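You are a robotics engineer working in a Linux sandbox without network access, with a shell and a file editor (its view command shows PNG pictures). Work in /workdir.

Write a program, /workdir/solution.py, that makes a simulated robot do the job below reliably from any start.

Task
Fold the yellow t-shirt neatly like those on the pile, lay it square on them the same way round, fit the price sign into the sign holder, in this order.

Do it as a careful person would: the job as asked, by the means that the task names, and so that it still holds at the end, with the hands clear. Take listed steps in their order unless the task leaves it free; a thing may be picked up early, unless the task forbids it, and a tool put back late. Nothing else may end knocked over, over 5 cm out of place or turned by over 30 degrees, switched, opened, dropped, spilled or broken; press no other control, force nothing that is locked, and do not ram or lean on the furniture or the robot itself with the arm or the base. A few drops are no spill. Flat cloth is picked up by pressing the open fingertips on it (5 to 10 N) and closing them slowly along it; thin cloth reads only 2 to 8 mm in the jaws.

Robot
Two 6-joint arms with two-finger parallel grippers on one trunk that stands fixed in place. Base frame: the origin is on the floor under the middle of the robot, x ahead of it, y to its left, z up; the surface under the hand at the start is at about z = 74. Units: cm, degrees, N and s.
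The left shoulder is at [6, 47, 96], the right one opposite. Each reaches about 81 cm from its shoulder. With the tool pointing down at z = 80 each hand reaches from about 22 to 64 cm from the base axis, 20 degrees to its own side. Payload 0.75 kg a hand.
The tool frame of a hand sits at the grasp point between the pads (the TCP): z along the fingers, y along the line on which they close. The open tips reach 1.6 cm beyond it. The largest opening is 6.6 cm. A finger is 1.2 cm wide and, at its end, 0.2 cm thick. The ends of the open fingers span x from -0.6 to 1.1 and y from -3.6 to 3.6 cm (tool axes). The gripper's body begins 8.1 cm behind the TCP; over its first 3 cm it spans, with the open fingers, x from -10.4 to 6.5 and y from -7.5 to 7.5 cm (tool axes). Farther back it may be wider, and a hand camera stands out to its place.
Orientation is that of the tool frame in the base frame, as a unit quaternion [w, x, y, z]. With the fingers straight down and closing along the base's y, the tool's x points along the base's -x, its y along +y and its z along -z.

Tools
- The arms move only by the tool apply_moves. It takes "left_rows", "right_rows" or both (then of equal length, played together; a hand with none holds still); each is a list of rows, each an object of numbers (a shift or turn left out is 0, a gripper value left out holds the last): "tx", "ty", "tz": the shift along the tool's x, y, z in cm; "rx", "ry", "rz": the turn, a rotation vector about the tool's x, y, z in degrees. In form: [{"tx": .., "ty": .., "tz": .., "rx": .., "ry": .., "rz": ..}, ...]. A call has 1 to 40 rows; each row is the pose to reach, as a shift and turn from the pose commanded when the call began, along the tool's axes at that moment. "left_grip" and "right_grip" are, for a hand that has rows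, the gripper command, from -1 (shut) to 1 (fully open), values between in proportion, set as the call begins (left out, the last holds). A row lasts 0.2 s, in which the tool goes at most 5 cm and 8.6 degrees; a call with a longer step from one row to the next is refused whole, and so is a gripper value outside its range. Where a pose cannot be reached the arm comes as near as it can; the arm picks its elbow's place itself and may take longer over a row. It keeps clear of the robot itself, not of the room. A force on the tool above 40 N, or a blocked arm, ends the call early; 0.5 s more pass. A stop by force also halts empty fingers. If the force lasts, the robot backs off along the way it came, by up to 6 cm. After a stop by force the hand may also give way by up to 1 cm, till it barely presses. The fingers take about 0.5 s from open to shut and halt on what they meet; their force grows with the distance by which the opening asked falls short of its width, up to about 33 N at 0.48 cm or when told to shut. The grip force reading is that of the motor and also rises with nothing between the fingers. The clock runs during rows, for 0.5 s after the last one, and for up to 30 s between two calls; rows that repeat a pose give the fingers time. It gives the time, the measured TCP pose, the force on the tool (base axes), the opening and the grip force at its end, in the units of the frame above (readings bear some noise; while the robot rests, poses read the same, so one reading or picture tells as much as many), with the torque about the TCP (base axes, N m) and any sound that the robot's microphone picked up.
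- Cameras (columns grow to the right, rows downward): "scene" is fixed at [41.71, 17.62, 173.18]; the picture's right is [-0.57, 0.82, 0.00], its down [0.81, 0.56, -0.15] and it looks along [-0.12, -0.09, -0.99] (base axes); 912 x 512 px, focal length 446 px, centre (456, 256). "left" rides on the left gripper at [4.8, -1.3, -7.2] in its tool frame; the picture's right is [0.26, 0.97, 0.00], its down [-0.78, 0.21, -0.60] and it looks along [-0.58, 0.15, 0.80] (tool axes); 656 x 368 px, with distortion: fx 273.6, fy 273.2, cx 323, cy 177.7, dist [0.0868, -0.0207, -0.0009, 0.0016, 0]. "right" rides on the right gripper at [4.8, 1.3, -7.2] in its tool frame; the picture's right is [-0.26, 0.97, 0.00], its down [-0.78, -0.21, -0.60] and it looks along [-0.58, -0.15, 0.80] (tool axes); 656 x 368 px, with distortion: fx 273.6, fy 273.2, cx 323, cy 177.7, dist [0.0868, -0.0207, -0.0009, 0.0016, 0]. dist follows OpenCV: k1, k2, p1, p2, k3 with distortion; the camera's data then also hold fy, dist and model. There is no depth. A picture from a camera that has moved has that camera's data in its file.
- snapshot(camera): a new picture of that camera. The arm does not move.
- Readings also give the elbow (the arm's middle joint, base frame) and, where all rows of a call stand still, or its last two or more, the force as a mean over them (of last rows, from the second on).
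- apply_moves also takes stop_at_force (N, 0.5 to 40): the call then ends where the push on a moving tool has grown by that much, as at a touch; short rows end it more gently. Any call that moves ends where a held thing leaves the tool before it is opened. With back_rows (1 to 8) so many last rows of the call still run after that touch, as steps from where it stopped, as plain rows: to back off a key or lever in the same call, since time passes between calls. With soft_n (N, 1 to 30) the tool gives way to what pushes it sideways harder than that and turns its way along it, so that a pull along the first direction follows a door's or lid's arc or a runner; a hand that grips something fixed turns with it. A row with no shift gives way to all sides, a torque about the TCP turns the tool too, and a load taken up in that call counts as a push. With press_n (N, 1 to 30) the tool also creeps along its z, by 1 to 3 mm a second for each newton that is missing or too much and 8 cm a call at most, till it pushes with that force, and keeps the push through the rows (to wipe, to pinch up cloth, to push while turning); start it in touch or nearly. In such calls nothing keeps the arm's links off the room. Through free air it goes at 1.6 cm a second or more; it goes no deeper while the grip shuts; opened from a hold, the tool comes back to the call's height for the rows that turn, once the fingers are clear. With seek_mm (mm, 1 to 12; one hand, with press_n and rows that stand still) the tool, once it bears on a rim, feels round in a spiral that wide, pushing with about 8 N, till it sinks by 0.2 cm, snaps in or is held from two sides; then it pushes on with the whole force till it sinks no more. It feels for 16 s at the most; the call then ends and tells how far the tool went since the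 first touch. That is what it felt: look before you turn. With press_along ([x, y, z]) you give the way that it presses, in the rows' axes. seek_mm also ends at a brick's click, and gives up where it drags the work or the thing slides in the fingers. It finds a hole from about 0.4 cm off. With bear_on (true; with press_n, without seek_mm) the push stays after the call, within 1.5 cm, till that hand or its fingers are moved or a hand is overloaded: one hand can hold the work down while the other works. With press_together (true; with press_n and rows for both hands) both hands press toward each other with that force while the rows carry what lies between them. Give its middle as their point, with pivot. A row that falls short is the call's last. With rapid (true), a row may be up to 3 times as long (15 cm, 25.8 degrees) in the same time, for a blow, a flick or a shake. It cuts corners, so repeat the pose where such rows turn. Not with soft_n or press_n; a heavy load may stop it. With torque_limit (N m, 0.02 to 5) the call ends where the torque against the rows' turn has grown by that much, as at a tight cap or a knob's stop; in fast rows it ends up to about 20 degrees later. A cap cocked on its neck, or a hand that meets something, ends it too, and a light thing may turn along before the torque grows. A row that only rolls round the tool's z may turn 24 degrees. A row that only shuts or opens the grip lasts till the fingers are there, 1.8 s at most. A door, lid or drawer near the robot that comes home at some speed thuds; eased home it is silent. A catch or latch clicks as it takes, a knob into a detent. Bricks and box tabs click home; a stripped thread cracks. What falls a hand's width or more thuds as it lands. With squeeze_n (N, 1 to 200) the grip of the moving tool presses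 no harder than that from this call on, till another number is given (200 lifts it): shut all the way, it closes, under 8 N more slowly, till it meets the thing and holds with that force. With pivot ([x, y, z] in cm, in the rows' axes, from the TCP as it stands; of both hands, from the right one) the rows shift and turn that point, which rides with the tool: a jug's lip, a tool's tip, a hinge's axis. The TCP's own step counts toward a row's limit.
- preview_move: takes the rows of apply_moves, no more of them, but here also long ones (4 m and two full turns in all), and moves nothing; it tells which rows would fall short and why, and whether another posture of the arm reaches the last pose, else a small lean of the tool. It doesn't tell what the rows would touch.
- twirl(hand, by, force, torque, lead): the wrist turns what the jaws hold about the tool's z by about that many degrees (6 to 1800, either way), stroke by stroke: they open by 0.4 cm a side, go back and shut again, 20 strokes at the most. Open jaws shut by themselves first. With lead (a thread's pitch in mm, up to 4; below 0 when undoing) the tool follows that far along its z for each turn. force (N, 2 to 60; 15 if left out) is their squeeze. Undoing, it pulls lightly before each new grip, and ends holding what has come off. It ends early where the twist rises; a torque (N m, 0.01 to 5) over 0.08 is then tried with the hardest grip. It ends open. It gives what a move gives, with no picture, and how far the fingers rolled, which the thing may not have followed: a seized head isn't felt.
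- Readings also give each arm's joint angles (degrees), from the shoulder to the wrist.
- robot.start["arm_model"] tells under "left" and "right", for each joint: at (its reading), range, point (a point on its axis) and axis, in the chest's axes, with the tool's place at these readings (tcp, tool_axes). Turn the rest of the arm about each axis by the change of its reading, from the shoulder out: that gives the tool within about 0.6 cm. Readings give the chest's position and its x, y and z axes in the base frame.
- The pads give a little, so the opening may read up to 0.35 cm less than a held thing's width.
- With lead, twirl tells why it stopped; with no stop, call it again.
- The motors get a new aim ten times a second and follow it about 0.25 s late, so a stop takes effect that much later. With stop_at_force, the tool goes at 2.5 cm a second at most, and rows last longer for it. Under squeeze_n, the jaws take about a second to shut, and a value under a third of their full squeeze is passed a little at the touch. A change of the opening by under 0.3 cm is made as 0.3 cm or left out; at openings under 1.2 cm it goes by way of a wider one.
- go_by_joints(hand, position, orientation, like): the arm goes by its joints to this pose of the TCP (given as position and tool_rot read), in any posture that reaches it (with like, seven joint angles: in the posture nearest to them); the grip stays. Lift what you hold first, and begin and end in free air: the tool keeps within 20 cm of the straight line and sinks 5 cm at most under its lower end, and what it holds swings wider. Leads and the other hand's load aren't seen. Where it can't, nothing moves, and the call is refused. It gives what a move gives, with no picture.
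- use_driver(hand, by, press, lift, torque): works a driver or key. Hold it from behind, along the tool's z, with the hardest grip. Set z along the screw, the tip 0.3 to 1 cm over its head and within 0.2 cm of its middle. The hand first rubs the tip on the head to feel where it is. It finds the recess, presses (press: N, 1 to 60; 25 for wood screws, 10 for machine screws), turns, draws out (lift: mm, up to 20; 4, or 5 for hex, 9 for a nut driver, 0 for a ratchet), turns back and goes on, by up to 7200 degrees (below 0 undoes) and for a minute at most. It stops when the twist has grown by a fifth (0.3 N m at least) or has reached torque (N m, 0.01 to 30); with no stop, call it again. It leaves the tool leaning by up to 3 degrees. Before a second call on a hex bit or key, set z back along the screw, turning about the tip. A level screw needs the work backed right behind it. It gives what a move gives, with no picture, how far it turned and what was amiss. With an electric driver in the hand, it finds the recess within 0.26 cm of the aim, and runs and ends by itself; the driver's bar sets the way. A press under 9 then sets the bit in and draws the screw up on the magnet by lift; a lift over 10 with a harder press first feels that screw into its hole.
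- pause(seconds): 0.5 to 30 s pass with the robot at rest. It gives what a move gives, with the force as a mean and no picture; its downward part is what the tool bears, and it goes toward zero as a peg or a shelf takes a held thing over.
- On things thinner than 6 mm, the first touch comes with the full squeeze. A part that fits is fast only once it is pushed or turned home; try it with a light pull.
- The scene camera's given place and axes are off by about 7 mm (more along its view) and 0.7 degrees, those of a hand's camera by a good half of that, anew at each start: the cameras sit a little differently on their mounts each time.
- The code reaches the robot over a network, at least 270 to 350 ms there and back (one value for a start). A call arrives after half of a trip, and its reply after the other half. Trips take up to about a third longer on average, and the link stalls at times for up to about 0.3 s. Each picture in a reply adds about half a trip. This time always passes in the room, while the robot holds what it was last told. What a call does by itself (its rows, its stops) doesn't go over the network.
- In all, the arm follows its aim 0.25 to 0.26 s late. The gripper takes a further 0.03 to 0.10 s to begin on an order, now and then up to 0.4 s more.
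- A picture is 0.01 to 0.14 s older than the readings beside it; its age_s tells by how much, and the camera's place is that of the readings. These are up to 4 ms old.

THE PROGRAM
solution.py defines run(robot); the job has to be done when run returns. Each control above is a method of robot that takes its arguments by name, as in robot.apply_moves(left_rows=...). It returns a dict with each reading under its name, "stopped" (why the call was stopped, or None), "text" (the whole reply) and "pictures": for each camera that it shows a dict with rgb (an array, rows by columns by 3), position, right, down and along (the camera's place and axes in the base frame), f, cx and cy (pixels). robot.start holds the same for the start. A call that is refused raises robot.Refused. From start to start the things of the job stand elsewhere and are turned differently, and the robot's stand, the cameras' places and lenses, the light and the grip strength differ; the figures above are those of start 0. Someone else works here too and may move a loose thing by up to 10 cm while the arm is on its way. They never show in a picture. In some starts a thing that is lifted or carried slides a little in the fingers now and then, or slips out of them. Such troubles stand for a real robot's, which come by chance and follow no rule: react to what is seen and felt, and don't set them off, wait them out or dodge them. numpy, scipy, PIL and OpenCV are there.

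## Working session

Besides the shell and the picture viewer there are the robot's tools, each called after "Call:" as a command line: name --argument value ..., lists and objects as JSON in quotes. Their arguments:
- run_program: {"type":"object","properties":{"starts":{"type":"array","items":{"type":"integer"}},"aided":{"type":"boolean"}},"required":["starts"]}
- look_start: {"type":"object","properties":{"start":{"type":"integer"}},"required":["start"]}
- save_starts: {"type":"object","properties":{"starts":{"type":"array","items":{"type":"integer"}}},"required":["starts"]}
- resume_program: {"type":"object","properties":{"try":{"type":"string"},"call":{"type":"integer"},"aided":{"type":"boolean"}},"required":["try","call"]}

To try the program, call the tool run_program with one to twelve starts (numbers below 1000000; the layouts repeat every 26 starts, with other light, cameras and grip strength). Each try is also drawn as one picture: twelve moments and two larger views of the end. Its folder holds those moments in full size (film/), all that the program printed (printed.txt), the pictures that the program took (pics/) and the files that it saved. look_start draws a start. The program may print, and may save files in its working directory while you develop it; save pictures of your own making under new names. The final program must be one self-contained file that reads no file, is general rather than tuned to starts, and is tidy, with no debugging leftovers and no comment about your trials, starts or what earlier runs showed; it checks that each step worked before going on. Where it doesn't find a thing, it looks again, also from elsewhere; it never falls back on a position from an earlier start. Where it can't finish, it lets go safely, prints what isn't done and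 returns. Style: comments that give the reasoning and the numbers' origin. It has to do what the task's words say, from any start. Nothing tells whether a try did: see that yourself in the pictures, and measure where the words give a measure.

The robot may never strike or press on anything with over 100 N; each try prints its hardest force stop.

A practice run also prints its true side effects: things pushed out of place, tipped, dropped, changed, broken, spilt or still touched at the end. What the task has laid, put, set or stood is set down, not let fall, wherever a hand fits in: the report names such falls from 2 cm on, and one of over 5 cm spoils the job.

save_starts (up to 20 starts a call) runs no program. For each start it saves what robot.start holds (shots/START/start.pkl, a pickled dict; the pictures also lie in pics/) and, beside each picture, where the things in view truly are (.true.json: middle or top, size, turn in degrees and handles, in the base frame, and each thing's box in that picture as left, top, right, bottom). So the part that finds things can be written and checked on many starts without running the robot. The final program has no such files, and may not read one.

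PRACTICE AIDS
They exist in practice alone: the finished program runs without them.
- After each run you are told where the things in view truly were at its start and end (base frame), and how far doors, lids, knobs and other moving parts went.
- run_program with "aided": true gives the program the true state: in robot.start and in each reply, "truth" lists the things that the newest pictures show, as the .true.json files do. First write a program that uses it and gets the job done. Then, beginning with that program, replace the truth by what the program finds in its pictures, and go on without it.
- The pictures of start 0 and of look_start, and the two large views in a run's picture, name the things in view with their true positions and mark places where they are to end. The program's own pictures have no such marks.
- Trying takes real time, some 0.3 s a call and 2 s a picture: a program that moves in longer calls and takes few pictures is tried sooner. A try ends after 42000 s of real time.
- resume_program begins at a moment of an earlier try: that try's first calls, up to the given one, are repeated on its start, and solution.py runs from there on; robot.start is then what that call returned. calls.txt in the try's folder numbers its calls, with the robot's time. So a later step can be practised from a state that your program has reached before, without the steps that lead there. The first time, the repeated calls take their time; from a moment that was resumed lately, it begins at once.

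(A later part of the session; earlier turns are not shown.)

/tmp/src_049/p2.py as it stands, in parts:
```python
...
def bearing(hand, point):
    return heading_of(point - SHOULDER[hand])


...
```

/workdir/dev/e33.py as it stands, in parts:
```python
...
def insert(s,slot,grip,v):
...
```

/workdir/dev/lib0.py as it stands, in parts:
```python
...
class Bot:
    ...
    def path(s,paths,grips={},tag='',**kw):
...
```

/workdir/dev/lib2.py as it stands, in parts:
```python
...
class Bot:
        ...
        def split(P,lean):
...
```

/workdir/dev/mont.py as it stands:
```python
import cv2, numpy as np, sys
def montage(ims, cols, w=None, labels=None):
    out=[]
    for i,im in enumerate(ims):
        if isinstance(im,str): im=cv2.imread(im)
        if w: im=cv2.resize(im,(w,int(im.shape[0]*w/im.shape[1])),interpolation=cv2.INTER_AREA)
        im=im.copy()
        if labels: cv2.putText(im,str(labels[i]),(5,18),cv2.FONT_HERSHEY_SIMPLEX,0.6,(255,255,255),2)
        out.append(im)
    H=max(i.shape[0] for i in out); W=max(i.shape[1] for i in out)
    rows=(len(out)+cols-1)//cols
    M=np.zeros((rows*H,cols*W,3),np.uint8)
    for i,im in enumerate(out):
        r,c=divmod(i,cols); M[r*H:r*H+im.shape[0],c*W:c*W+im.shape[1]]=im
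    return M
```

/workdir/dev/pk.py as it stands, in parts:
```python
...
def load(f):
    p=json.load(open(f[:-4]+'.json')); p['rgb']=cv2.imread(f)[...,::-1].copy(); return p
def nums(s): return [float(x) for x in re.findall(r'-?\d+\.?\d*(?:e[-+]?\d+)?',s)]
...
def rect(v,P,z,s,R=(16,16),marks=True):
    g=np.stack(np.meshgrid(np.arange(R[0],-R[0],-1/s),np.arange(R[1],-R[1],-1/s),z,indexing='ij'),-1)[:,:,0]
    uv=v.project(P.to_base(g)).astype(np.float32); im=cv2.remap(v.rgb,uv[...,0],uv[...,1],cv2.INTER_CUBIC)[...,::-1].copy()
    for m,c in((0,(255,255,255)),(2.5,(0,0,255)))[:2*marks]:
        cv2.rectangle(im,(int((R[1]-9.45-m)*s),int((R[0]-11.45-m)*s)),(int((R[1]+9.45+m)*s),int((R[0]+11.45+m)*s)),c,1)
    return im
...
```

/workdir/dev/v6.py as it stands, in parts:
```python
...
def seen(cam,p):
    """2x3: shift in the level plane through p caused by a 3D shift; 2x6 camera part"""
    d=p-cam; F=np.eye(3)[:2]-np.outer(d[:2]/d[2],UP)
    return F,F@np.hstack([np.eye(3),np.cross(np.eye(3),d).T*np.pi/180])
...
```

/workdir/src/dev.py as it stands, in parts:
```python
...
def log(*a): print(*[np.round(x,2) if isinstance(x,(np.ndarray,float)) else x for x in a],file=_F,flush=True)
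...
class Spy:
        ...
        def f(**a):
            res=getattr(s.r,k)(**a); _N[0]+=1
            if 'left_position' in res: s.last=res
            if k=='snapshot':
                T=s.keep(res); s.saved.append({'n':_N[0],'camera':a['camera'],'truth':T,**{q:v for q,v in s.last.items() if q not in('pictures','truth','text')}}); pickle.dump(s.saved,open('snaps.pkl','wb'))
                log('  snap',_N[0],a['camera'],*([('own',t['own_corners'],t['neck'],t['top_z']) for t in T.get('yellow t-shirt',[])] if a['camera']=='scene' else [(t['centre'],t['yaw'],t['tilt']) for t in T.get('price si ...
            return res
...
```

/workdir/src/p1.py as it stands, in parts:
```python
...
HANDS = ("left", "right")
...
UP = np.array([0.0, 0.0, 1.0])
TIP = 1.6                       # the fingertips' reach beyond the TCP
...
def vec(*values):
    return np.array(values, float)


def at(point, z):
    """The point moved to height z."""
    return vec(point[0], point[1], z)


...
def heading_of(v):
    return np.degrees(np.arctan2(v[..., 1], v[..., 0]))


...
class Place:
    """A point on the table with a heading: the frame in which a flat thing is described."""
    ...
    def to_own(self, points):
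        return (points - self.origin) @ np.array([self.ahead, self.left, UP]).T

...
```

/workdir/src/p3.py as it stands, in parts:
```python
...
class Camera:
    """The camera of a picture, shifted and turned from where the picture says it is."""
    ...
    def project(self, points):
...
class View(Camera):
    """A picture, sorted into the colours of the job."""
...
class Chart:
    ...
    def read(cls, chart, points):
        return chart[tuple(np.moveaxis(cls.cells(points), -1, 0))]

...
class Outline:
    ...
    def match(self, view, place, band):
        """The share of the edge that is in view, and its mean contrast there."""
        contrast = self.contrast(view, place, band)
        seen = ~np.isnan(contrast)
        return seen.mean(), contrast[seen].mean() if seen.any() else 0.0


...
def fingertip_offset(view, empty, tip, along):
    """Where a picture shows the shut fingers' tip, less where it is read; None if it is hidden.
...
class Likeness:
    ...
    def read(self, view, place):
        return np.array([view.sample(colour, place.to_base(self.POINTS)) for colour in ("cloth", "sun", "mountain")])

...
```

```bash
cd /workdir && cat src/dev.py; head -30 runs/050_start305/log.txt | cut -c1-220; cat runs/050_start305/pics/007_scene.json; ls runs/049_start305 runs/045_start158
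```

```text
import time, pickle, sys
_F=open('log.txt','w'); _T0=time.time(); _N=[0]
def log(*a): print(*[np.round(x,2) if isinstance(x,(np.ndarray,float)) else x for x in a],file=_F,flush=True)
Place.__repr__=lambda s:'(%.1f %.1f h%.1f)'%(s.origin[0],s.origin[1],s.heading)
def _note(s,hands):
    L=s.reply; f=sys._getframe(1)
    while isinstance(f.f_locals.get('self'),Arms) and f.f_code.co_name not in('park',): f=f.f_back
    extra=[l[:150] for l in L['text'].split('\n') if l and not l.startswith(('clock','left_','right_','chest','stops so far')) and 'joints allow' not in l]
    log(f"[{_N[0]} {f.f_code.co_name} t={L['clock']} w={time.time()-_T0:.0f}]",' | '.join(f"{h[0]} {np.round(L[h+'_position'],1)} e{np.round(s.lag(h),1)} F{np.round(L[h+'_ft_force']).astype(int)} o{L[h+'_opening']} g{L[h+'_grip_force']} q{np.round(L[h+'_joint angles'][3:]).astype(int)}" for h in hands),extra or '')
Arms.note=_note
def balls(q): return np.array([(0,0,.8,q[0]),(0,0,-2,q[1]),(0,0,-5,q[2])]+[(0,y,-q[3],q[4]) for y in np.linspace(-q[5],q[5],5)]+[(-q[6],y,-q[7],q[8]) for y in(-1,1)]+[(-5,0,-11,q[9]),(q[10],0,-q[11],q[12])]+[(0,0,-z,q[13]) for z in(13,16,19,22)])
BS=[balls([.8,1.5,2.2,9.5,2,5.5,8.2,8.5,2.5,2,4.5,9,2,3.]),balls([0.8,1.2,2.1,8.4,1.5,5.1,8.4,11.,1.2,1.9,4.2,9.,1.7,4.9])]
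def gap(a,b):
    return min((np.linalg.norm((a[0]+a[1].apply(B[:,:3]))[:,None]-(b[0]+b[1].apply(B[:,:3])),axis=-1)-B[:,3][:,None]-B[:,3]).min() for B in BS)
_play=Arms.play
def play(self,rows,*a,**k):
    for h,p in rows.items():
        m=min(posture(h,*q)[0] for q in p)
        if m<0: log('   REACH',_N[0]+1,h,round(m,1))
    n=len(next(iter(rows.values()))); g=[gap(*[rows[h][i] if h in rows else self.aimed[h] for h in HANDS]) for i in range(0,n,2)]
    if min(g)<1: log('   GAP',_N[0]+1,round(min(g),1),int(np.argmin(g))*2,n)
    return _play(self,rows,*a,**k)
Arms.play=play
TRUTH={}
class Spy:
    def __init__(s,r): s.r=r; s.start=r.start; s.Refused=r.Refused; s.keep(r.start); s.saved=[]; s.last=r.start
    def keep(s,res):
        T={}
        for t in res.get('truth') or []: T.setdefault(t['name'],[]).append(t)
        TRUTH.update(T); return T
    def __getattr__(s,k):
        def f(**a):
            res=getattr(s.r,k)(**a); _N[0]+=1
            if 'left_position' in res: s.last=res
            if k=='snapshot':
                T=s.keep(res); s.saved.append({'n':_N[0],'camera':a['camera'],'truth':T,**{q:v for q,v in s.last.items() if q not in('pictures','truth','text')}}); pickle.dump(s.saved,open('snaps.pkl','wb'))
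                log('  snap',_N[0],a['camera'],*([('own',t['own_corners'],t['neck'],t['top_z']) for t in T.get('yellow t-shirt',[])] if a['camera']=='scene' else [(t['centre'],t['yaw'],t['tilt']) for t in T.get('price sign',[])]),*[(t['centre'][:2],t['yaw']+90) for t in T.get('folded yellow t-shirt',[])])
            return res
        return f
_run=run
def run(robot):
    try: main(Spy(robot))
    except Exception as e:
        import traceback; log(traceback.format_exc()); print('EXC',repr(e)[:200])
def cheat(self,spots,cloth):
    t=TRUTH.get('yellow t-shirt')
    if t:
        o=np.array(t[0]['own_corners'])*vec(1,1,0); log('TIPS %.1f %.1f'%(np.linalg.norm(spots['right']-o[2]),np.linalg.norm(spots['left']-o[3])))
    return spots
Job.cheat=cheat
Job.force=lambda s,what,count:False
def rel(P):
    t=TRUTH.get('yellow t-shirt')
    if not t: return
    t=t[0]; c=P.to_own(np.array(t['corners']))[:,:2]; c=c[np.argsort(np.arctan2(c[:,1],c[:,0]))]
    log('   REL',P.to_own(np.array(t['own_corners']+[t['neck']]))[:,:2].ravel().round(1).tolist(),c.ravel().round(1).tolist(),t['top_z'])
def state(j,tag,P=None):
    v=next(j.views()); log('STATE',tag,TRUTH.get('yellow t-shirt',[0])[0])
    if P: rel(P)
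    return v
Job.spoil=lambda s,g:g
[1 park t=2.5 w=2] l [ 32.4  62.2 109.1] e[ 0.5  0.1 -0.9] F[4 2 1] o6.6 g0.0 q[94  0 96  0] 
[2 park t=5.1 w=3] r [ 32.4 -62.1 109.2] e[ 0.4 -0.1 -0.8] F[ 4 -1  2] o6.6 g0.0 q[94  0 96  0] 
  snap 3 scene ('own', [[52.3, 16.2, 74.2], [59.3, 17.6, 74.2], [64.7, 6.5, 74.1], [55.3, 24.9, 74.1]], [68.1, 14.2, 74.5], 84.4)
[4 calibrate t=10.7 w=8] l [ 47.2  10.9 103.2] e[-0.3  0.4 -0.8] F[-2  3  0] o0.0 g25.3 q[86  0 41  0] | r [ 47.2  -9.9 103. ] e[-0.3 -0.4 -1. ] F[-2 -2  0] o0.0 g25.0 q[103  -2  10   2] 
  snap 5 scene ('own', [[52.3, 16.2, 74.2], [59.3, 17.6, 74.2], [64.7, 6.5, 74.1], [55.3, 24.9, 74.1]], [68.1, 14.2, 74.5], 84.4) ([57.4, -16.0], 7.0) ([57.5, -15.3], 4.0)
[6 calibrate t=13.1 w=10] l [ 35.8  10.4 102.4] e[ 0.2 -0.1 -1.5] F[ 3 -4 -1] o0.0 g25.8 q[101   0  44   0] | r [ 36.   -9.3 102.8] e[ 0.5  0.2 -1.2] F[3 3 0] o0.0 g25.3 q[115   0  14   0] 
  snap 7 scene ('own', [[52.3, 16.2, 74.2], [59.3, 17.6, 74.2], [64.7, 6.5, 74.1], [55.3, 24.9, 74.1]], [68.1, 14.2, 74.5], 84.4) ([57.4, -16.0], 7.0) ([57.5, -15.3], 4.0)
[8 calibrate t=16.3 w=13] l [32.9 12.8 93.9] e[ 0.  -0.  -0.1] F[ 0 -1  1] o0.0 g26.3 q[145   0 -64   0] | r [32.9 -7.1 94. ] e[ 0.1  0.1 -0. ] F[1 0 2] o0.0 g25.3 q[136   0 -58   0] 
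  snap 9 scene ('own', [[52.3, 16.2, 74.2], [59.3, 17.6, 74.2], [64.7, 6.5, 74.1], [55.3, 24.9, 74.1]], [68.1, 14.2, 74.5], 84.4) ([57.4, -16.0], 7.0) ([57.5, -15.3], 4.0)
[10 calibrate t=18.6 w=15] l [44.3 13.1 93.4] e[-0.5  0.3 -0.6] F[-3  2  2] o0.0 g25.4 q[129   0 -55   0] | r [44.4 -7.5 93.3] e[-0.4 -0.3 -0.7] F[-3 -3  1] o0.0 g25.4 q[120   0 -50   0] 
  snap 11 scene ('own', [[52.3, 16.2, 74.2], [59.3, 17.6, 74.2], [64.7, 6.5, 74.1], [55.3, 24.9, 74.1]], [68.1, 14.2, 74.5], 84.4) ([57.4, -16.0], 7.0) ([57.5, -15.3], 4.0)
[12 calibrate t=20.7 w=17] l [40.1 15.7 96.4] e[ 0.2 -0.1 -1.6] F[ 2 -2 -4] o0.0 g26.0 q[139   0 -52   0] | r [ 39.9 -12.   96.5] e[ 0.   0.1 -1.5] F[ 3  1 -3] o0.0 g25.9 q[134   0 -50   0] 
  snap 13 scene ('own', [[52.3, 16.2, 74.2], [59.3, 17.6, 74.2], [64.7, 6.5, 74.1], [55.3, 24.9, 74.1]], [68.1, 14.2, 74.5], 84.4) ([57.4, -16.0], 7.0) ([57.5, -15.3], 4.0)
CAL 8 [-0.01  0.1  -0.62] [0.7  0.57 0.03] [-0.19  0.89  0.11  0.17] [ 0.86 -2.88 -0.11 -0.2 ]
[14 park t=25.3 w=21] l [ 32.2  61.7 108.7] e[ 0.2  0.1 -1.3] F[ 0  0 -2] o0.0 g25.9 q[96  1 96  0] 
[15 park t=29.1 w=23] r [ 32.6 -61.4 108.6] e[ 0.3 -0.1 -1.4] F[ 0  0 -3] o0.0 g25.3 q[95  3 96  0] 
  snap 16 scene ('own', [[52.3, 16.2, 74.2], [59.3, 17.6, 74.2], [64.7, 6.5, 74.1], [55.3, 24.9, 74.1]], [68.1, 14.2, 74.5], 84.4)
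  snap 17 scene ('own', [[52.3, 16.2, 74.2], [59.3, 17.6, 74.2], [64.7, 6.5, 74.1], [55.3, 24.9, 74.1]], [68.1, 14.2, 74.5], 84.4)
  snap 18 scene ('own', [[52.3, 16.2, 74.2], [59.3, 17.6, 74.2], [64.7, 6.5, 74.1], [55.3, 24.9, 74.1]], [68.1, 14.2, 74.5], 84.4)
   FIND PILE (56.3 -15.7 h4.5) 0.43 0.984908
[19 calibrate_hand_camera t=36.4 w=34] r [ 40.1 -21.9  92.7] e[-0.3 -0.2 -0.3] F[-4 -2 -1] o6.6 g0.1 q[93  3 71  0] 
  snap 20 right ([34.6, -15.6, 76.5], -66.0, 0) ([57.4, -16.0], 7.0) ([57.5, -15.3], 4.0)
MOUNT [ 0.14  0.15 -0.49] [0.74 0.81]
SURVEY (37.7 -14.1 h88.6) (33.9 -15.6 h113.7) (56.3 -15.7 h4.5) edge 28.75
[21 park t=39.9 w=39] r [ 40.1 -21.9  94.3] e[-0.3 -0.2 -1.7] F[-1 -1 -2] o6.6 g0.1 q[90  3 76  0] 
[22 park t=42.2 w=41] r [ 32.8 -61.5 109.1] e[ 0.5 -0.2 -0.9] F[ 3 -2  1] o6.6 g0.1 q[94  3 96  0] 
  snap 23 scene ('own', [[52.3, 16.2, 74.2], [59.3, 17.6, 74.2], [64.7, 6.5, 74.1], [55.3, 24.9, 74.1]], [68.1, 14.2, 74.5], 84.4)
   FIND PILE (56.3 -15.7 h4.5) 0.43 0.9852071
HEAP 304.62 [60.09 18.06  0.  ] [64.3   7.08  0.  ] [54.25 27.17  0.  ] -9.0 3.66 [40. 13.  0.]
TIPS 0.7 2.5
{"position": [56.59, -14.08, 167.43], "right": [0.6494, 0.7605, 0.0], "down": [0.7169, -0.6122, -0.3337], "along": [-0.2537, 0.2167, -0.9427], "f": 703.4, "cx": 456.0, "cy": 256.0, "age_s": 0.045}runs/045_start158:
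calls.txt
film
film.png
log.txt
pics
printed.txt
snaps.pkl
solution.py

runs/049_start305:
calls.txt
film
film.png
pics
printed.txt
solution.py
un.pkl
```

```bash
cd /workdir && cat > dev/cal1.py <<'EOF'
"""collect sightings + landmarks from DEV runs -> /tmp/cal.pkl"""
import sys,pickle,os; sys.path.insert(0,'/workdir/dev')
from pk import *
D=[]; seen=set()
for run in ['050','048','046','045','044','043']:
  for d in sorted(glob.glob(f'runs/{run}_start*')):
    n=int(d.split('start')[1])
    if n in seen: continue
    try: L=open(d+'/log.txt').read().split('\n'); S=pickle.load(open(d+'/snaps.pkl','rb'))
    except FileNotFoundError: continue
    seen.add(n)
    fs=sorted(glob.glob(d+'/pics/*_scene.png')); sc=[s for s in S if s['camera']=='scene']; off=len(fs)-len(sc)
    ic=next(i for i,l in enumerate(L) if l.startswith('CAL')); k=sum(bool(re.match(r'  snap \d+ scene',l)) for l in L[:ic])
    c=nums(L[ic]); err=(np.array(c[1:4]),Rot.from_rotvec(c[4:7],degrees=True))
    p0=load(fs[off]); empty=View(p0); sight=[]
    for j in range(1,k):
        v=View(load(fs[off+j])); s=sc[j]
        for h in HANDS:
            w,x,y,z=s[h+'_tool_rot']; point,turn=np.array(s[h+'_position'],float),Rot.from_quat([x,y,z,w]); tip=point+TIP*turn.apply(UP)
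            o=fingertip_offset(v,empty,tip,turn.apply(UP))
            if o is not None: sight.append((h,(point,turn),v.project(tip+o),np.array(s[h+'_joint angles']),j))
    i=next(i for i,l in enumerate(L) if l.startswith('SURVEY')); q=nums(L[i]); T={}
    for s in S:
        if s['n']<=max(int(l.split()[1]) for l in L[:i] if re.match(r'  snap \d+',l)): T.update(s['truth'])
    cam=Camera(p0,*err); marks={}
    if 'sign holder' in T: marks['holder']=(cam.project(vec(q[0],q[1],75.6)),at(T['sign holder'][0]['top'],75.6))
    if 'price sign' in T: marks['sign']=(cam.project(vec(q[3],q[4],77.5)),at(T['price sign'][0]['centre'],77.5))
    if 'folded yellow t-shirt' in T: marks['pile']=(cam.project(vec(q[6],q[7],77)),at(np.mean([t['centre'] for t in T['folded yellow t-shirt']],0),77))
    p0.pop('rgb'); D.append(dict(run=run,n=n,pic=p0,sight=sight,marks=marks,cal=c))
    print(run,n,n%26,len(sight),int(c[0]),np.round(p0['position']),round(p0['f']),*[np.round(np.array(q[3*i:3*i+2])-marks[m][1][:2],1) for i,m in enumerate(('holder','sign','pile')) if m in marks])
pickle.dump(D,open('/tmp/cal.pkl','wb'))
EOF
python3 dev/cal1.py | sort -k3,3n
```

```text
048 261 1 7 7 [ 58.  16. 170.] 526 [ 1.1 -0.6] [ 1.4 -0.2] [ 0.9 -0.5]
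050 157 1 7 7 [ 78.  16. 201.] 703 [0.3 0.7] [0.2 1.1] [ 0.  -0.3]
050 235 1 8 8 [ 46.  20. 172.] 472 [ 0.8 -0.2] [0.9 0.5] [ 0.  -0.2]
050 287 1 8 8 [ 39.  19. 173.] 526 [0.6 0.1] [0.5 0.4] [ 0.2 -0.3]
045 158 2 8 8 [ 49.  15. 168.] 535 [-0.2 -0.3] [0.  0.1] [-0.3  0. ]
046 210 2 8 8 [ 22.  13. 170.] 703 [-0.1 -0.4] [-0.1 -0.1] [-0.5 -0.1]
045 160 4 8 8 [ 69.  20. 171.] 659 [0.1 0.5] [0.3 0.7] [-0.3  0.7]
046 212 4 7 7 [ 51.  31. 174.] 456 [0.6 0.9] [0.6 2. ] [-0.3  0.7]
045 161 5 7 7 [ 79.  13. 201.] 703 [0.4 0. ] [0.7 0.1] [ 0.5 -0.1]
046 213 5 8 8 [ 67.  12. 169.] 703 [0.6 0. ] [0.6 0. ] [0.4 0.1]
045 164 8 8 8 [ 24.   9. 176.] 703 [ 0.  -0.6] [ 0.  -0.4] [-0.3 -0.7]
045 190 8 7 7 [ 24.  19. 174.] 703 [-0.2 -0.8] [-0.2 -0.6] [-0.2 -0.8]
046 216 8 8 8 [ 41.  25. 172.] 531 [ 0.3 -0.4] [0.3 0. ] [ 0.  -0.6]
048 268 8 8 8 [ 25.  10. 176.] 703 [-0.2 -0.7] [-0.2 -0.4] [-0.4 -0.8]
046 217 9 8 8 [ 70.  29. 206.] 656 [0.6 0.1] [1.  0.5] [0.5 0. ]
050 243 9 8 8 [ 57.  41. 206.] 650 [0.5 0.1] [0.8 0.5] [0.2 0.3]
048 270 10 7 7 [ 66.  13. 170.] 579 [-0.2  0. ] [0.  0.3] [-0.1 -0.1]
050 244 10 8 8 [ 53.   9. 173.] 668 [-0.4 -0.1] [-0.2  0. ] [-0.2  0.1]
048 246 12 8 8 [ 20.  28. 171.] 703 [0.3 0.3] [0.2 0.7] [-0.2  0.2]
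045 169 13 8 8 [ 65.  12. 170.] 587 [0.2 0.1] [0.2 0.2] [ 0.2 -0.2]
046 221 13 8 8 [ 48.  36. 168.] 534 [ 0.2 -0.8] [ 0.4 -0.2] [-0.4 -0.2]
048 247 13 8 8 [ 55. -10. 172.] 703 [-0.1  0.1] [-0.1  0.1] [-0.3 -0.3]
048 249 15 8 8 [ 45.  25. 174.] 552 [0. 0.] [-0.1  0.2] [-0.4 -0.1]
045 172 16 7 7 [  8.  -9. 169.] 441 [ 0.3 -0.5] [ 0.5 -0.3] [-0.4 -0.1]
048 250 16 8 8 [ 23.  32. 172.] 703 [-0.4 -0.2] [-0.3  0.3] [-0.9  0.4]
050 224 16 8 8 [ 34.  -7. 173.] 703 [-0.5  0.2] [-0.4  0.2] [-1.   0.4]
050 302 16 7 7 [  2.   5. 170.] 507 [0.2 0.1] [0.  0.3] [-0.7  0.8]
043 199 17 8 8 [ 54.  25. 172.] 600 [0.6 0. ] [0.6 0.3] [0.3 0.3]
045 173 17 8 8 [ 58.  11. 173.] 682 [ 0.5 -0.3] [ 0.5 -0.1] [-0.1 -0.2]
046 225 17 8 8 [ 54. -26. 194.] 703 [ 0.4 -0.4] [ 0.4 -0.3] [ 0.4 -0.2]
048 251 17 8 8 [ 46.  15. 174.] 524 [0.5 0. ] [0.4 0.2] [0.  0.4]
045 174 18 8 8 [ 56.  -4. 172.] 698 [ 0.2 -0.3] [0.2 0. ] [-0.6 -0.7]
046 226 18 8 8 [ 60.   4. 172.] 703 [ 0.2 -0.4] [ 0.4 -0.5] [-0.  -0.1]
050 304 18 8 8 [ 49. -14. 194.] 703 [ 0.4 -0.2] [ 0.4 -0.2] [ 0.3 -0.4]
046 227 19 8 8 [ 11. -11. 167.] 471 [0. 0.] [0.3 0. ] [-0.6 -0.2]
050 175 19 8 8 [ 54.  23. 166.] 524 [-0.5 -0.4] [-0.3  0.2] [-0.6 -0. ]
050 253 19 8 8 [ 45. -14. 170.] 703 [-0.6  0. ] [-0.4  0. ] [-0.8 -0. ]
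050 305 19 8 8 [ 57. -14. 167.] 703 [-0.8 -0.1] [-0.7  0. ] [-1.2 -0. ]
048 256 22 8 8 [ 69.   5. 172.] 698 [ 0.5 -0.1] [ 0.6 -0.2] [0.4 0.3]
046 231 23 8 8 [ 62.  -1. 169.] 703 [ 0.4 -0.5] [ 0.4 -0.4] [-0.2 -0.4]
045 180 24 8 8 [ 45.  31. 170.] 499 [0.1 0.2] [0.1 0.6] [-0.5  0.4]
050 310 24 8 8 [ 37.  36. 170.] 550 [-0.3  0.1] [-0.2  0.8] [-0.8  0.5]
045 181 25 8 8 [ 43.  28. 172.] 619 [ 0.6 -0.1] [0.6 0.4] [0.5 0.1]
046 233 25 8 8 [ 56.  -8. 173.] 703 [0.6 0. ] [0.6 0. ] [ 0.5 -0.1]
048 259 25 8 8 [ 46.   2. 175.] 507 [1.1 0. ] [1.  0.3] [1. 0.]
```

```bash
cd /workdir && cat > dev/cal2.py <<'EOF'
"""per start: camera from landmarks only (+prior) -> tip residuals (radial, lateral) per sighting"""
import sys,pickle,os; sys.path.insert(0,'/workdir/dev')
from pk import *
np.set_printoptions(precision=1,suppress=True,linewidth=240,sign=' ',floatmode='fixed')
D=pickle.load(open('/tmp/cal.pkl','rb')); D.sort(key=lambda d:d['n']%26)
BIAS={'holder':vec(0.1,0,0),'sign':vec(0.2,0.25,0),'pile':vec(-0.2,0,0)}
for d in D:
    def mis(x):
        cam=Camera(d['pic'],x[:3],Rot.from_rotvec(x[3:6],degrees=True))
        return np.concatenate([x/vec(.6,.6,1,.6,.6,.6)]+[(cam.project(P+BIAS[m])-px)/cam.focal*95/0.2 for m,(px,P) in d['marks'].items()])
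    x=least_squares(mis,np.zeros(6)).x; cam=Camera(d['pic'],x[:3],Rot.from_rotvec(x[3:6],degrees=True))
    out={h:np.full((2,6),np.nan) for h in HANDS}
    for h,(p,t),px,q,j in d['sight']:
        tip=p+TIP*t.apply(UP); ray=np.array([*((px-cam.centre)/cam.focal),1])@cam.axes; seen=cam.position+ray*(tip[2]-cam.position[2])/ray[2]
        out[h][:,j-1]=Place(tip,bearing(h,tip)).to_own(seen)[:2]
    print('%2d %3d'%(d['n']%26,d['n']),'L rad',out['left'][0,:4],'lat',out['left'][1,:4],' R rad',out['right'][0,:4],'lat',out['right'][1,:4])
EOF
python3 dev/cal2.py; python3 - <<'EOF'
import pickle
s=pickle.load(open('/workdir/shots/19/start.pkl','rb')); import pprint; pprint.pprint(s['arm_model']['left'],width=200)
EOF
```

```text
 1 157 L rad [-1.1  4.2  8.4 -1.8] lat [-0.9 -0.2 -2.7 -0.5]  R rad [-0.3 -2.0  nan -0.1] lat [ 0.4 -0.6  nan  0.2]
 1 235 L rad [-0.3 -1.3 -1.5 -1.1] lat [-0.4 -0.6 -0.0 -0.3]  R rad [-0.3 -0.6 -0.4 -0.0] lat [-0.2  0.0  0.1 -0.2]
 1 287 L rad [-0.1 -0.6 -1.5 -1.1] lat [ 0.3 -0.8 -0.3  0.3]  R rad [-0.2 -0.5 -0.4  0.0] lat [-0.2 -0.1  0.0 -0.1]
 1 261 L rad [-1.0 -3.6  nan -1.7] lat [-0.7 -0.2  nan -0.5]  R rad [-0.3 -0.2 -0.2 -0.3] lat [ 0.1  0.1  0.0  0.1]
 2 210 L rad [-0.0 -0.3 -0.2  0.0] lat [-0.0  0.1  0.1  0.0]  R rad [ 0.0  0.2  0.5  0.3] lat [-0.1 -0.1 -0.0  0.1]
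 2 158 L rad [-0.2 -0.2 -0.3 -0.1] lat [-0.1  0.0 -0.2 -0.2]  R rad [-0.0 -0.5  0.2  0.4] lat [-0.4 -0.2 -0.2 -0.1]
 4 212 L rad [-0.2 -3.0  nan -0.3] lat [-0.8 -6.0  nan -1.3]  R rad [-1.9 -1.9 -1.4 -1.1] lat [-1.6 -0.3 -4.5 -4.8]
 4 160 L rad [ 0.3  0.4 -0.5  0.0] lat [-0.1  0.2 -0.2 -1.0]  R rad [-1.0 -0.8 -0.8 -0.8] lat [-1.1 -0.5 -4.5 -4.7]
 5 213 L rad [-0.2 -0.1 -0.0 -0.1] lat [ 0.0 -0.1  0.0  0.0]  R rad [ 0.1  nan  nan -0.3] lat [ 1.2  nan  nan  2.5]
 5 161 L rad [-0.6 -0.3 -0.1 -0.6] lat [-0.1 -0.1 -0.1  0.0]  R rad [-0.0 -7.7  nan -0.3] lat [ 1.6 -3.9  nan  2.6]
 8 268 L rad [ 0.0 -0.2 -0.5 -0.2] lat [ 1.8  1.4  2.2  2.4]  R rad [ 0.5  0.5  0.6  0.4] lat [ 0.9  0.6  2.0  2.2]
 8 216 L rad [-0.2 -0.4 -0.5 -0.4] lat [ 1.1  0.6  1.6  1.8]  R rad [ 0.3 -0.1  0.4  0.1] lat [ 0.6  0.3  2.2  2.2]
 8 164 L rad [-0.2 -0.3 -0.4 -0.3] lat [ 1.4  1.0  2.0  2.2]  R rad [ 0.3  0.4  0.5  0.2] lat [ 1.1  0.8  2.2  2.3]
 8 190 L rad [-0.3 -0.4 -0.7 -0.4] lat [ 1.8  1.2  1.9  2.3]  R rad [ 0.3  0.5  0.7  nan] lat [ 0.9  0.4  2.3  nan]
 9 243 L rad [-0.1  nan  nan -0.0] lat [-0.3  nan  nan -0.1]  R rad [-0.2 -0.1 -0.3 -0.4] lat [ 0.5  0.6  1.4  1.5]
 9 217 L rad [-0.3  nan  nan -0.2] lat [-0.4  nan  nan -0.2]  R rad [-0.5 -0.3 -0.5 -0.5] lat [ 0.9  0.8  1.5  1.6]
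10 244 L rad [ 0.2  0.4  0.7  0.5] lat [-0.4  0.2 -1.2 -1.5]  R rad [-0.1  nan  nan  0.2] lat [ 0.5  nan  nan  0.7]
10 270 L rad [-0.0  0.2  0.6  0.2] lat [-0.4  0.1 -1.0 -1.5]  R rad [-0.2 -2.7  nan  0.1] lat [ 0.7 -0.5  nan  0.8]
12 246 L rad [ 0.2  0.2  0.2  0.1] lat [-1.6 -1.2 -1.9 -1.9]  R rad [-0.0 -0.2 -0.2 -0.3] lat [-0.4 -0.2 -0.6 -0.8]
13 247 L rad [-0.3 -0.1  0.1 -0.1] lat [-0.2 -0.2 -0.9 -0.8]  R rad [ 0.1 -0.1  0.0  0.2] lat [ 0.3  0.1  0.5  0.6]
13 221 L rad [-0.3 -2.4 -4.1 -0.2] lat [-0.4  0.4  1.5 -0.8]  R rad [-0.3  0.0  0.3  0.2] lat [-0.1  0.2  0.7  0.7]
13 169 L rad [-0.2 -0.2 -1.4 -0.2] lat [-0.4 -0.2  0.2 -0.9]  R rad [-0.1 -0.1 -1.2  0.2] lat [ 0.2 -0.1 -0.6  0.7]
15 249 L rad [-0.2 -0.3 -0.4 -0.0] lat [ 1.5  0.9  2.0  2.2]  R rad [-0.3 -0.5 -0.1 -0.0] lat [-0.6 -0.4 -1.2 -1.2]
16 224 L rad [ 0.5  0.1  0.7  0.8] lat [ 0.1  0.5  0.1 -0.1]  R rad [ 0.1  0.2  0.1  0.3] lat [ 1.1  0.9  2.0  2.0]
16 302 L rad [ 0.4  nan  0.5  0.7] lat [ 0.0  nan  0.3  0.1]  R rad [-0.1  0.4  0.1 -0.2] lat [ 1.2  0.6  1.7  1.8]
16 250 L rad [ 0.6  0.4  0.5  0.6] lat [-0.2  0.2  0.1 -0.2]  R rad [-0.1 -0.3  0.5  0.1] lat [ 0.2 -0.0  2.1  2.1]
16 172 L rad [-0.3 -0.7 -0.3 -0.1] lat [ 0.4  0.6  0.0  0.1]  R rad [-0.0 -0.0  nan  0.2] lat [ 1.8  1.5  nan  2.2]
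17 251 L rad [ 0.1 -0.1 -0.4 -0.1] lat [ 0.5  0.3  0.9  1.1]  R rad [-0.4 -0.5 -0.5 -0.2] lat [ 0.1  0.2  0.5  0.3]
17 225 L rad [-0.0 -0.4 -0.4 -0.3] lat [ 0.4  0.2  1.0  1.1]  R rad [-0.2  0.0 -0.1 -0.2] lat [ 0.6  0.2  1.0  0.7]
17 173 L rad [-0.5 -0.5 -0.5 -0.7] lat [ 0.9  0.4  1.2  1.4]  R rad [-0.0  nan  nan -0.1] lat [ 0.6  nan  nan  0.7]
17 199 L rad [ 0.1 -0.1 -0.2 -0.1] lat [ 0.3  0.2  0.9  0.9]  R rad [-0.3 -0.4 -0.5 -0.5] lat [ 0.3  0.5  0.7  0.5]
18 304 L rad [-0.4 -0.5 -0.6 -0.6] lat [ 0.3  0.1  0.6  0.8]  R rad [-0.0 -0.1  0.0  0.0] lat [-0.0  0.0 -0.2 -0.2]
18 226 L rad [-0.0  0.1 -0.1 -0.2] lat [ 0.3  0.2  0.9  0.9]  R rad [-0.3  nan  nan  0.1] lat [-0.2  nan  nan -0.4]
18 174 L rad [-0.1 -1.4 -2.1 -0.3] lat [ 0.5 -0.4  0.0  0.9]  R rad [ 0.3  0.3  0.4  0.4] lat [-0.0 -0.1 -0.3 -0.2]
19 175 L rad [-0.1  nan  nan  0.3] lat [ 0.3  nan  nan  0.2]  R rad [-0.2 -0.2  0.5  0.4] lat [-0.1 -0.2  1.2  1.5]
19 253 L rad [-0.1 -0.4  0.3  0.5] lat [ 0.4  0.6  0.1 -0.0]  R rad [-0.2 -0.1  0.1  0.2] lat [ 0.9  0.3  1.4  1.5]
19 305 L rad [-0.0 -0.4  0.6  0.6] lat [ 1.1  1.0  0.6  0.5]  R rad [ 0.4  nan  nan  0.5] lat [ 0.3  nan  nan  1.2]
19 227 L rad [-0.5 -0.6 -0.1  0.0] lat [ 0.1  0.5 -0.0 -0.0]  R rad [-0.3 -0.3 -0.1  0.0] lat [ 1.3  0.8  1.5  1.6]
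22 256 L rad [ 0.0  0.0 -0.2 -0.3] lat [ 0.3  0.1  0.8  0.8]  R rad [-0.3  nan  nan -0.1] lat [-0.0  nan  nan -0.6]
23 231 L rad [-0.4 -0.6 -0.8 -0.7] lat [ 0.3  0.0 -0.1  0.1]  R rad [ 0.1  nan  nan  0.4] lat [-0.0  nan  nan -0.3]
24 310 L rad [ 0.3  0.0  0.1  0.4] lat [-0.0  0.1 -0.1 -0.0]  R rad [-0.5 -1.0 -0.3 -0.4] lat [-0.7 -0.5 -1.5 -1.8]
24 180 L rad [ 0.2  0.1  0.3  0.4] lat [-0.3 -0.1 -0.1 -0.3]  R rad [-0.6 -0.7 -0.1 -0.4] lat [-0.4 -0.4 -1.4 -1.5]
25 259 L rad [-0.3 -0.0 -0.5 -0.5] lat [-1.0 -0.8 -1.9 -2.0]  R rad [-0.4 -0.0 -0.4 -0.8] lat [ 0.5  0.5  0.5  0.5]
25 233 L rad [ 0.2  0.3 -0.1 -0.5] lat [-0.8 -0.6 -1.9 -1.9]  R rad [-0.1  nan  nan -0.3] lat [ 0.8  nan  nan  0.7]
25 181 L rad [-0.0  0.3 -0.3 -0.2] lat [-1.6 -0.4 -2.0 -2.1]  R rad [-0.3 -0.3 -0.6 -0.6] lat [ 0.2  0.4  0.6  0.2]
{'at': [51.5, 14.88, 0.0, 72.48, 0.13, 93.35, 51.36],
 'axis': [[0.0, 0.0, -1.0], [0.7827, 0.6225, 0.0], [0.0, 0.0, 0.0], [0.7827, 0.6225, 0.0], [-0.6218, 0.7818, -0.046], [0.7827, 0.6224, -0.0023], [0.0095, -0.0083, 0.9999]],
 'point': [[6.0, 47.0, -4.81], [6.0, 47.0, 0.0], [6.0, 47.0, 0.0], [14.38, 36.47, 27.46], [26.81, 20.83, 28.39], [33.03, 13.01, 28.85], [32.93, 13.1, 18.37]],
 'range': [[-175.0, 175.0], [-104.0, 70.0], [0.0, 0.0], [2.0, 178.0], [-175.0, 175.0], [-105.0, 126.0], [-175.0, 175.0]],
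 'slides': [False, False, False, False, False, False, False],
 'tcp': [32.85, 13.18, 8.87],
 'tool_axes': [[-1.0, 0.0019, 0.0087], [0.0019, 1.0, 0.0082], [-0.0087, 0.0083, -0.9999]]}
```

```bash
cd /workdir && cat > dev/cal3.py <<'EOF'
"""crops of the sightings"""
import sys,pickle,os; sys.path.insert(0,'/workdir/dev')
from pk import *
D={d['n']:d for d in pickle.load(open('/tmp/cal.pkl','rb'))}
def frames(n):
    d=f"runs/{D[n]['run']}_start{n}"; L=open(d+'/log.txt').read().split('\n'); S=pickle.load(open(d+'/snaps.pkl','rb'))
    fs=sorted(glob.glob(d+'/pics/*_scene.png')); sc=[s for s in S if s['camera']=='scene']; off=len(fs)-len(sc)
    ic=next(i for i,l in enumerate(L) if l.startswith('CAL')); k=sum(bool(re.match(r'  snap \d+ scene',l)) for l in L[:ic])
    p0=load(fs[off]); out=[]
    for j in range(1,k):
        p=load(fs[off+j]); s=sc[j]
        for h in HANDS:
            w,x,y,z=s[h+'_tool_rot']; out.append((h,j,p,(np.array(s[h+'_position'],float),Rot.from_quat([x,y,z,w]))))
    return p0,out
if __name__=='__main__':
  ims=[];lab=[]
  for n in map(int,sys.argv[1].split()):
    p0,F=frames(n); empty=View(p0)
    for h,j,p,(point,turn) in sorted([f for f in F if f[1]<5],key=lambda f:f[:2]):
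        v=View(p); along=turn.apply(UP); tip=point+TIP*along; ray=tip-v.position; P=Place(tip,heading_of(along-ray*along[2]/ray[2])); v.rgb=p['rgb']
        im=rect(v,P,tip[2],20,(6,6),False); im=np.clip(255*(im/255.)**0.7,0,255).astype(np.uint8); o=fingertip_offset(v,empty,tip,along)
        if o is not None:
            a=P.to_own(tip+o); cv2.drawMarker(im,(int((6-a[1])*20),int((6-a[0])*20)),(0,0,255),cv2.MARKER_CROSS,9)
        ims.append(im); lab.append(f'{n} {h[0]}{j}')
  cv2.imwrite('view/a.jpg',montage(ims,8,None,lab))
EOF
python3 dev/cal3.py "157 235 287 305 224 259 221 210"
```

```text
(no output)
```

View /workdir/view/a.jpg

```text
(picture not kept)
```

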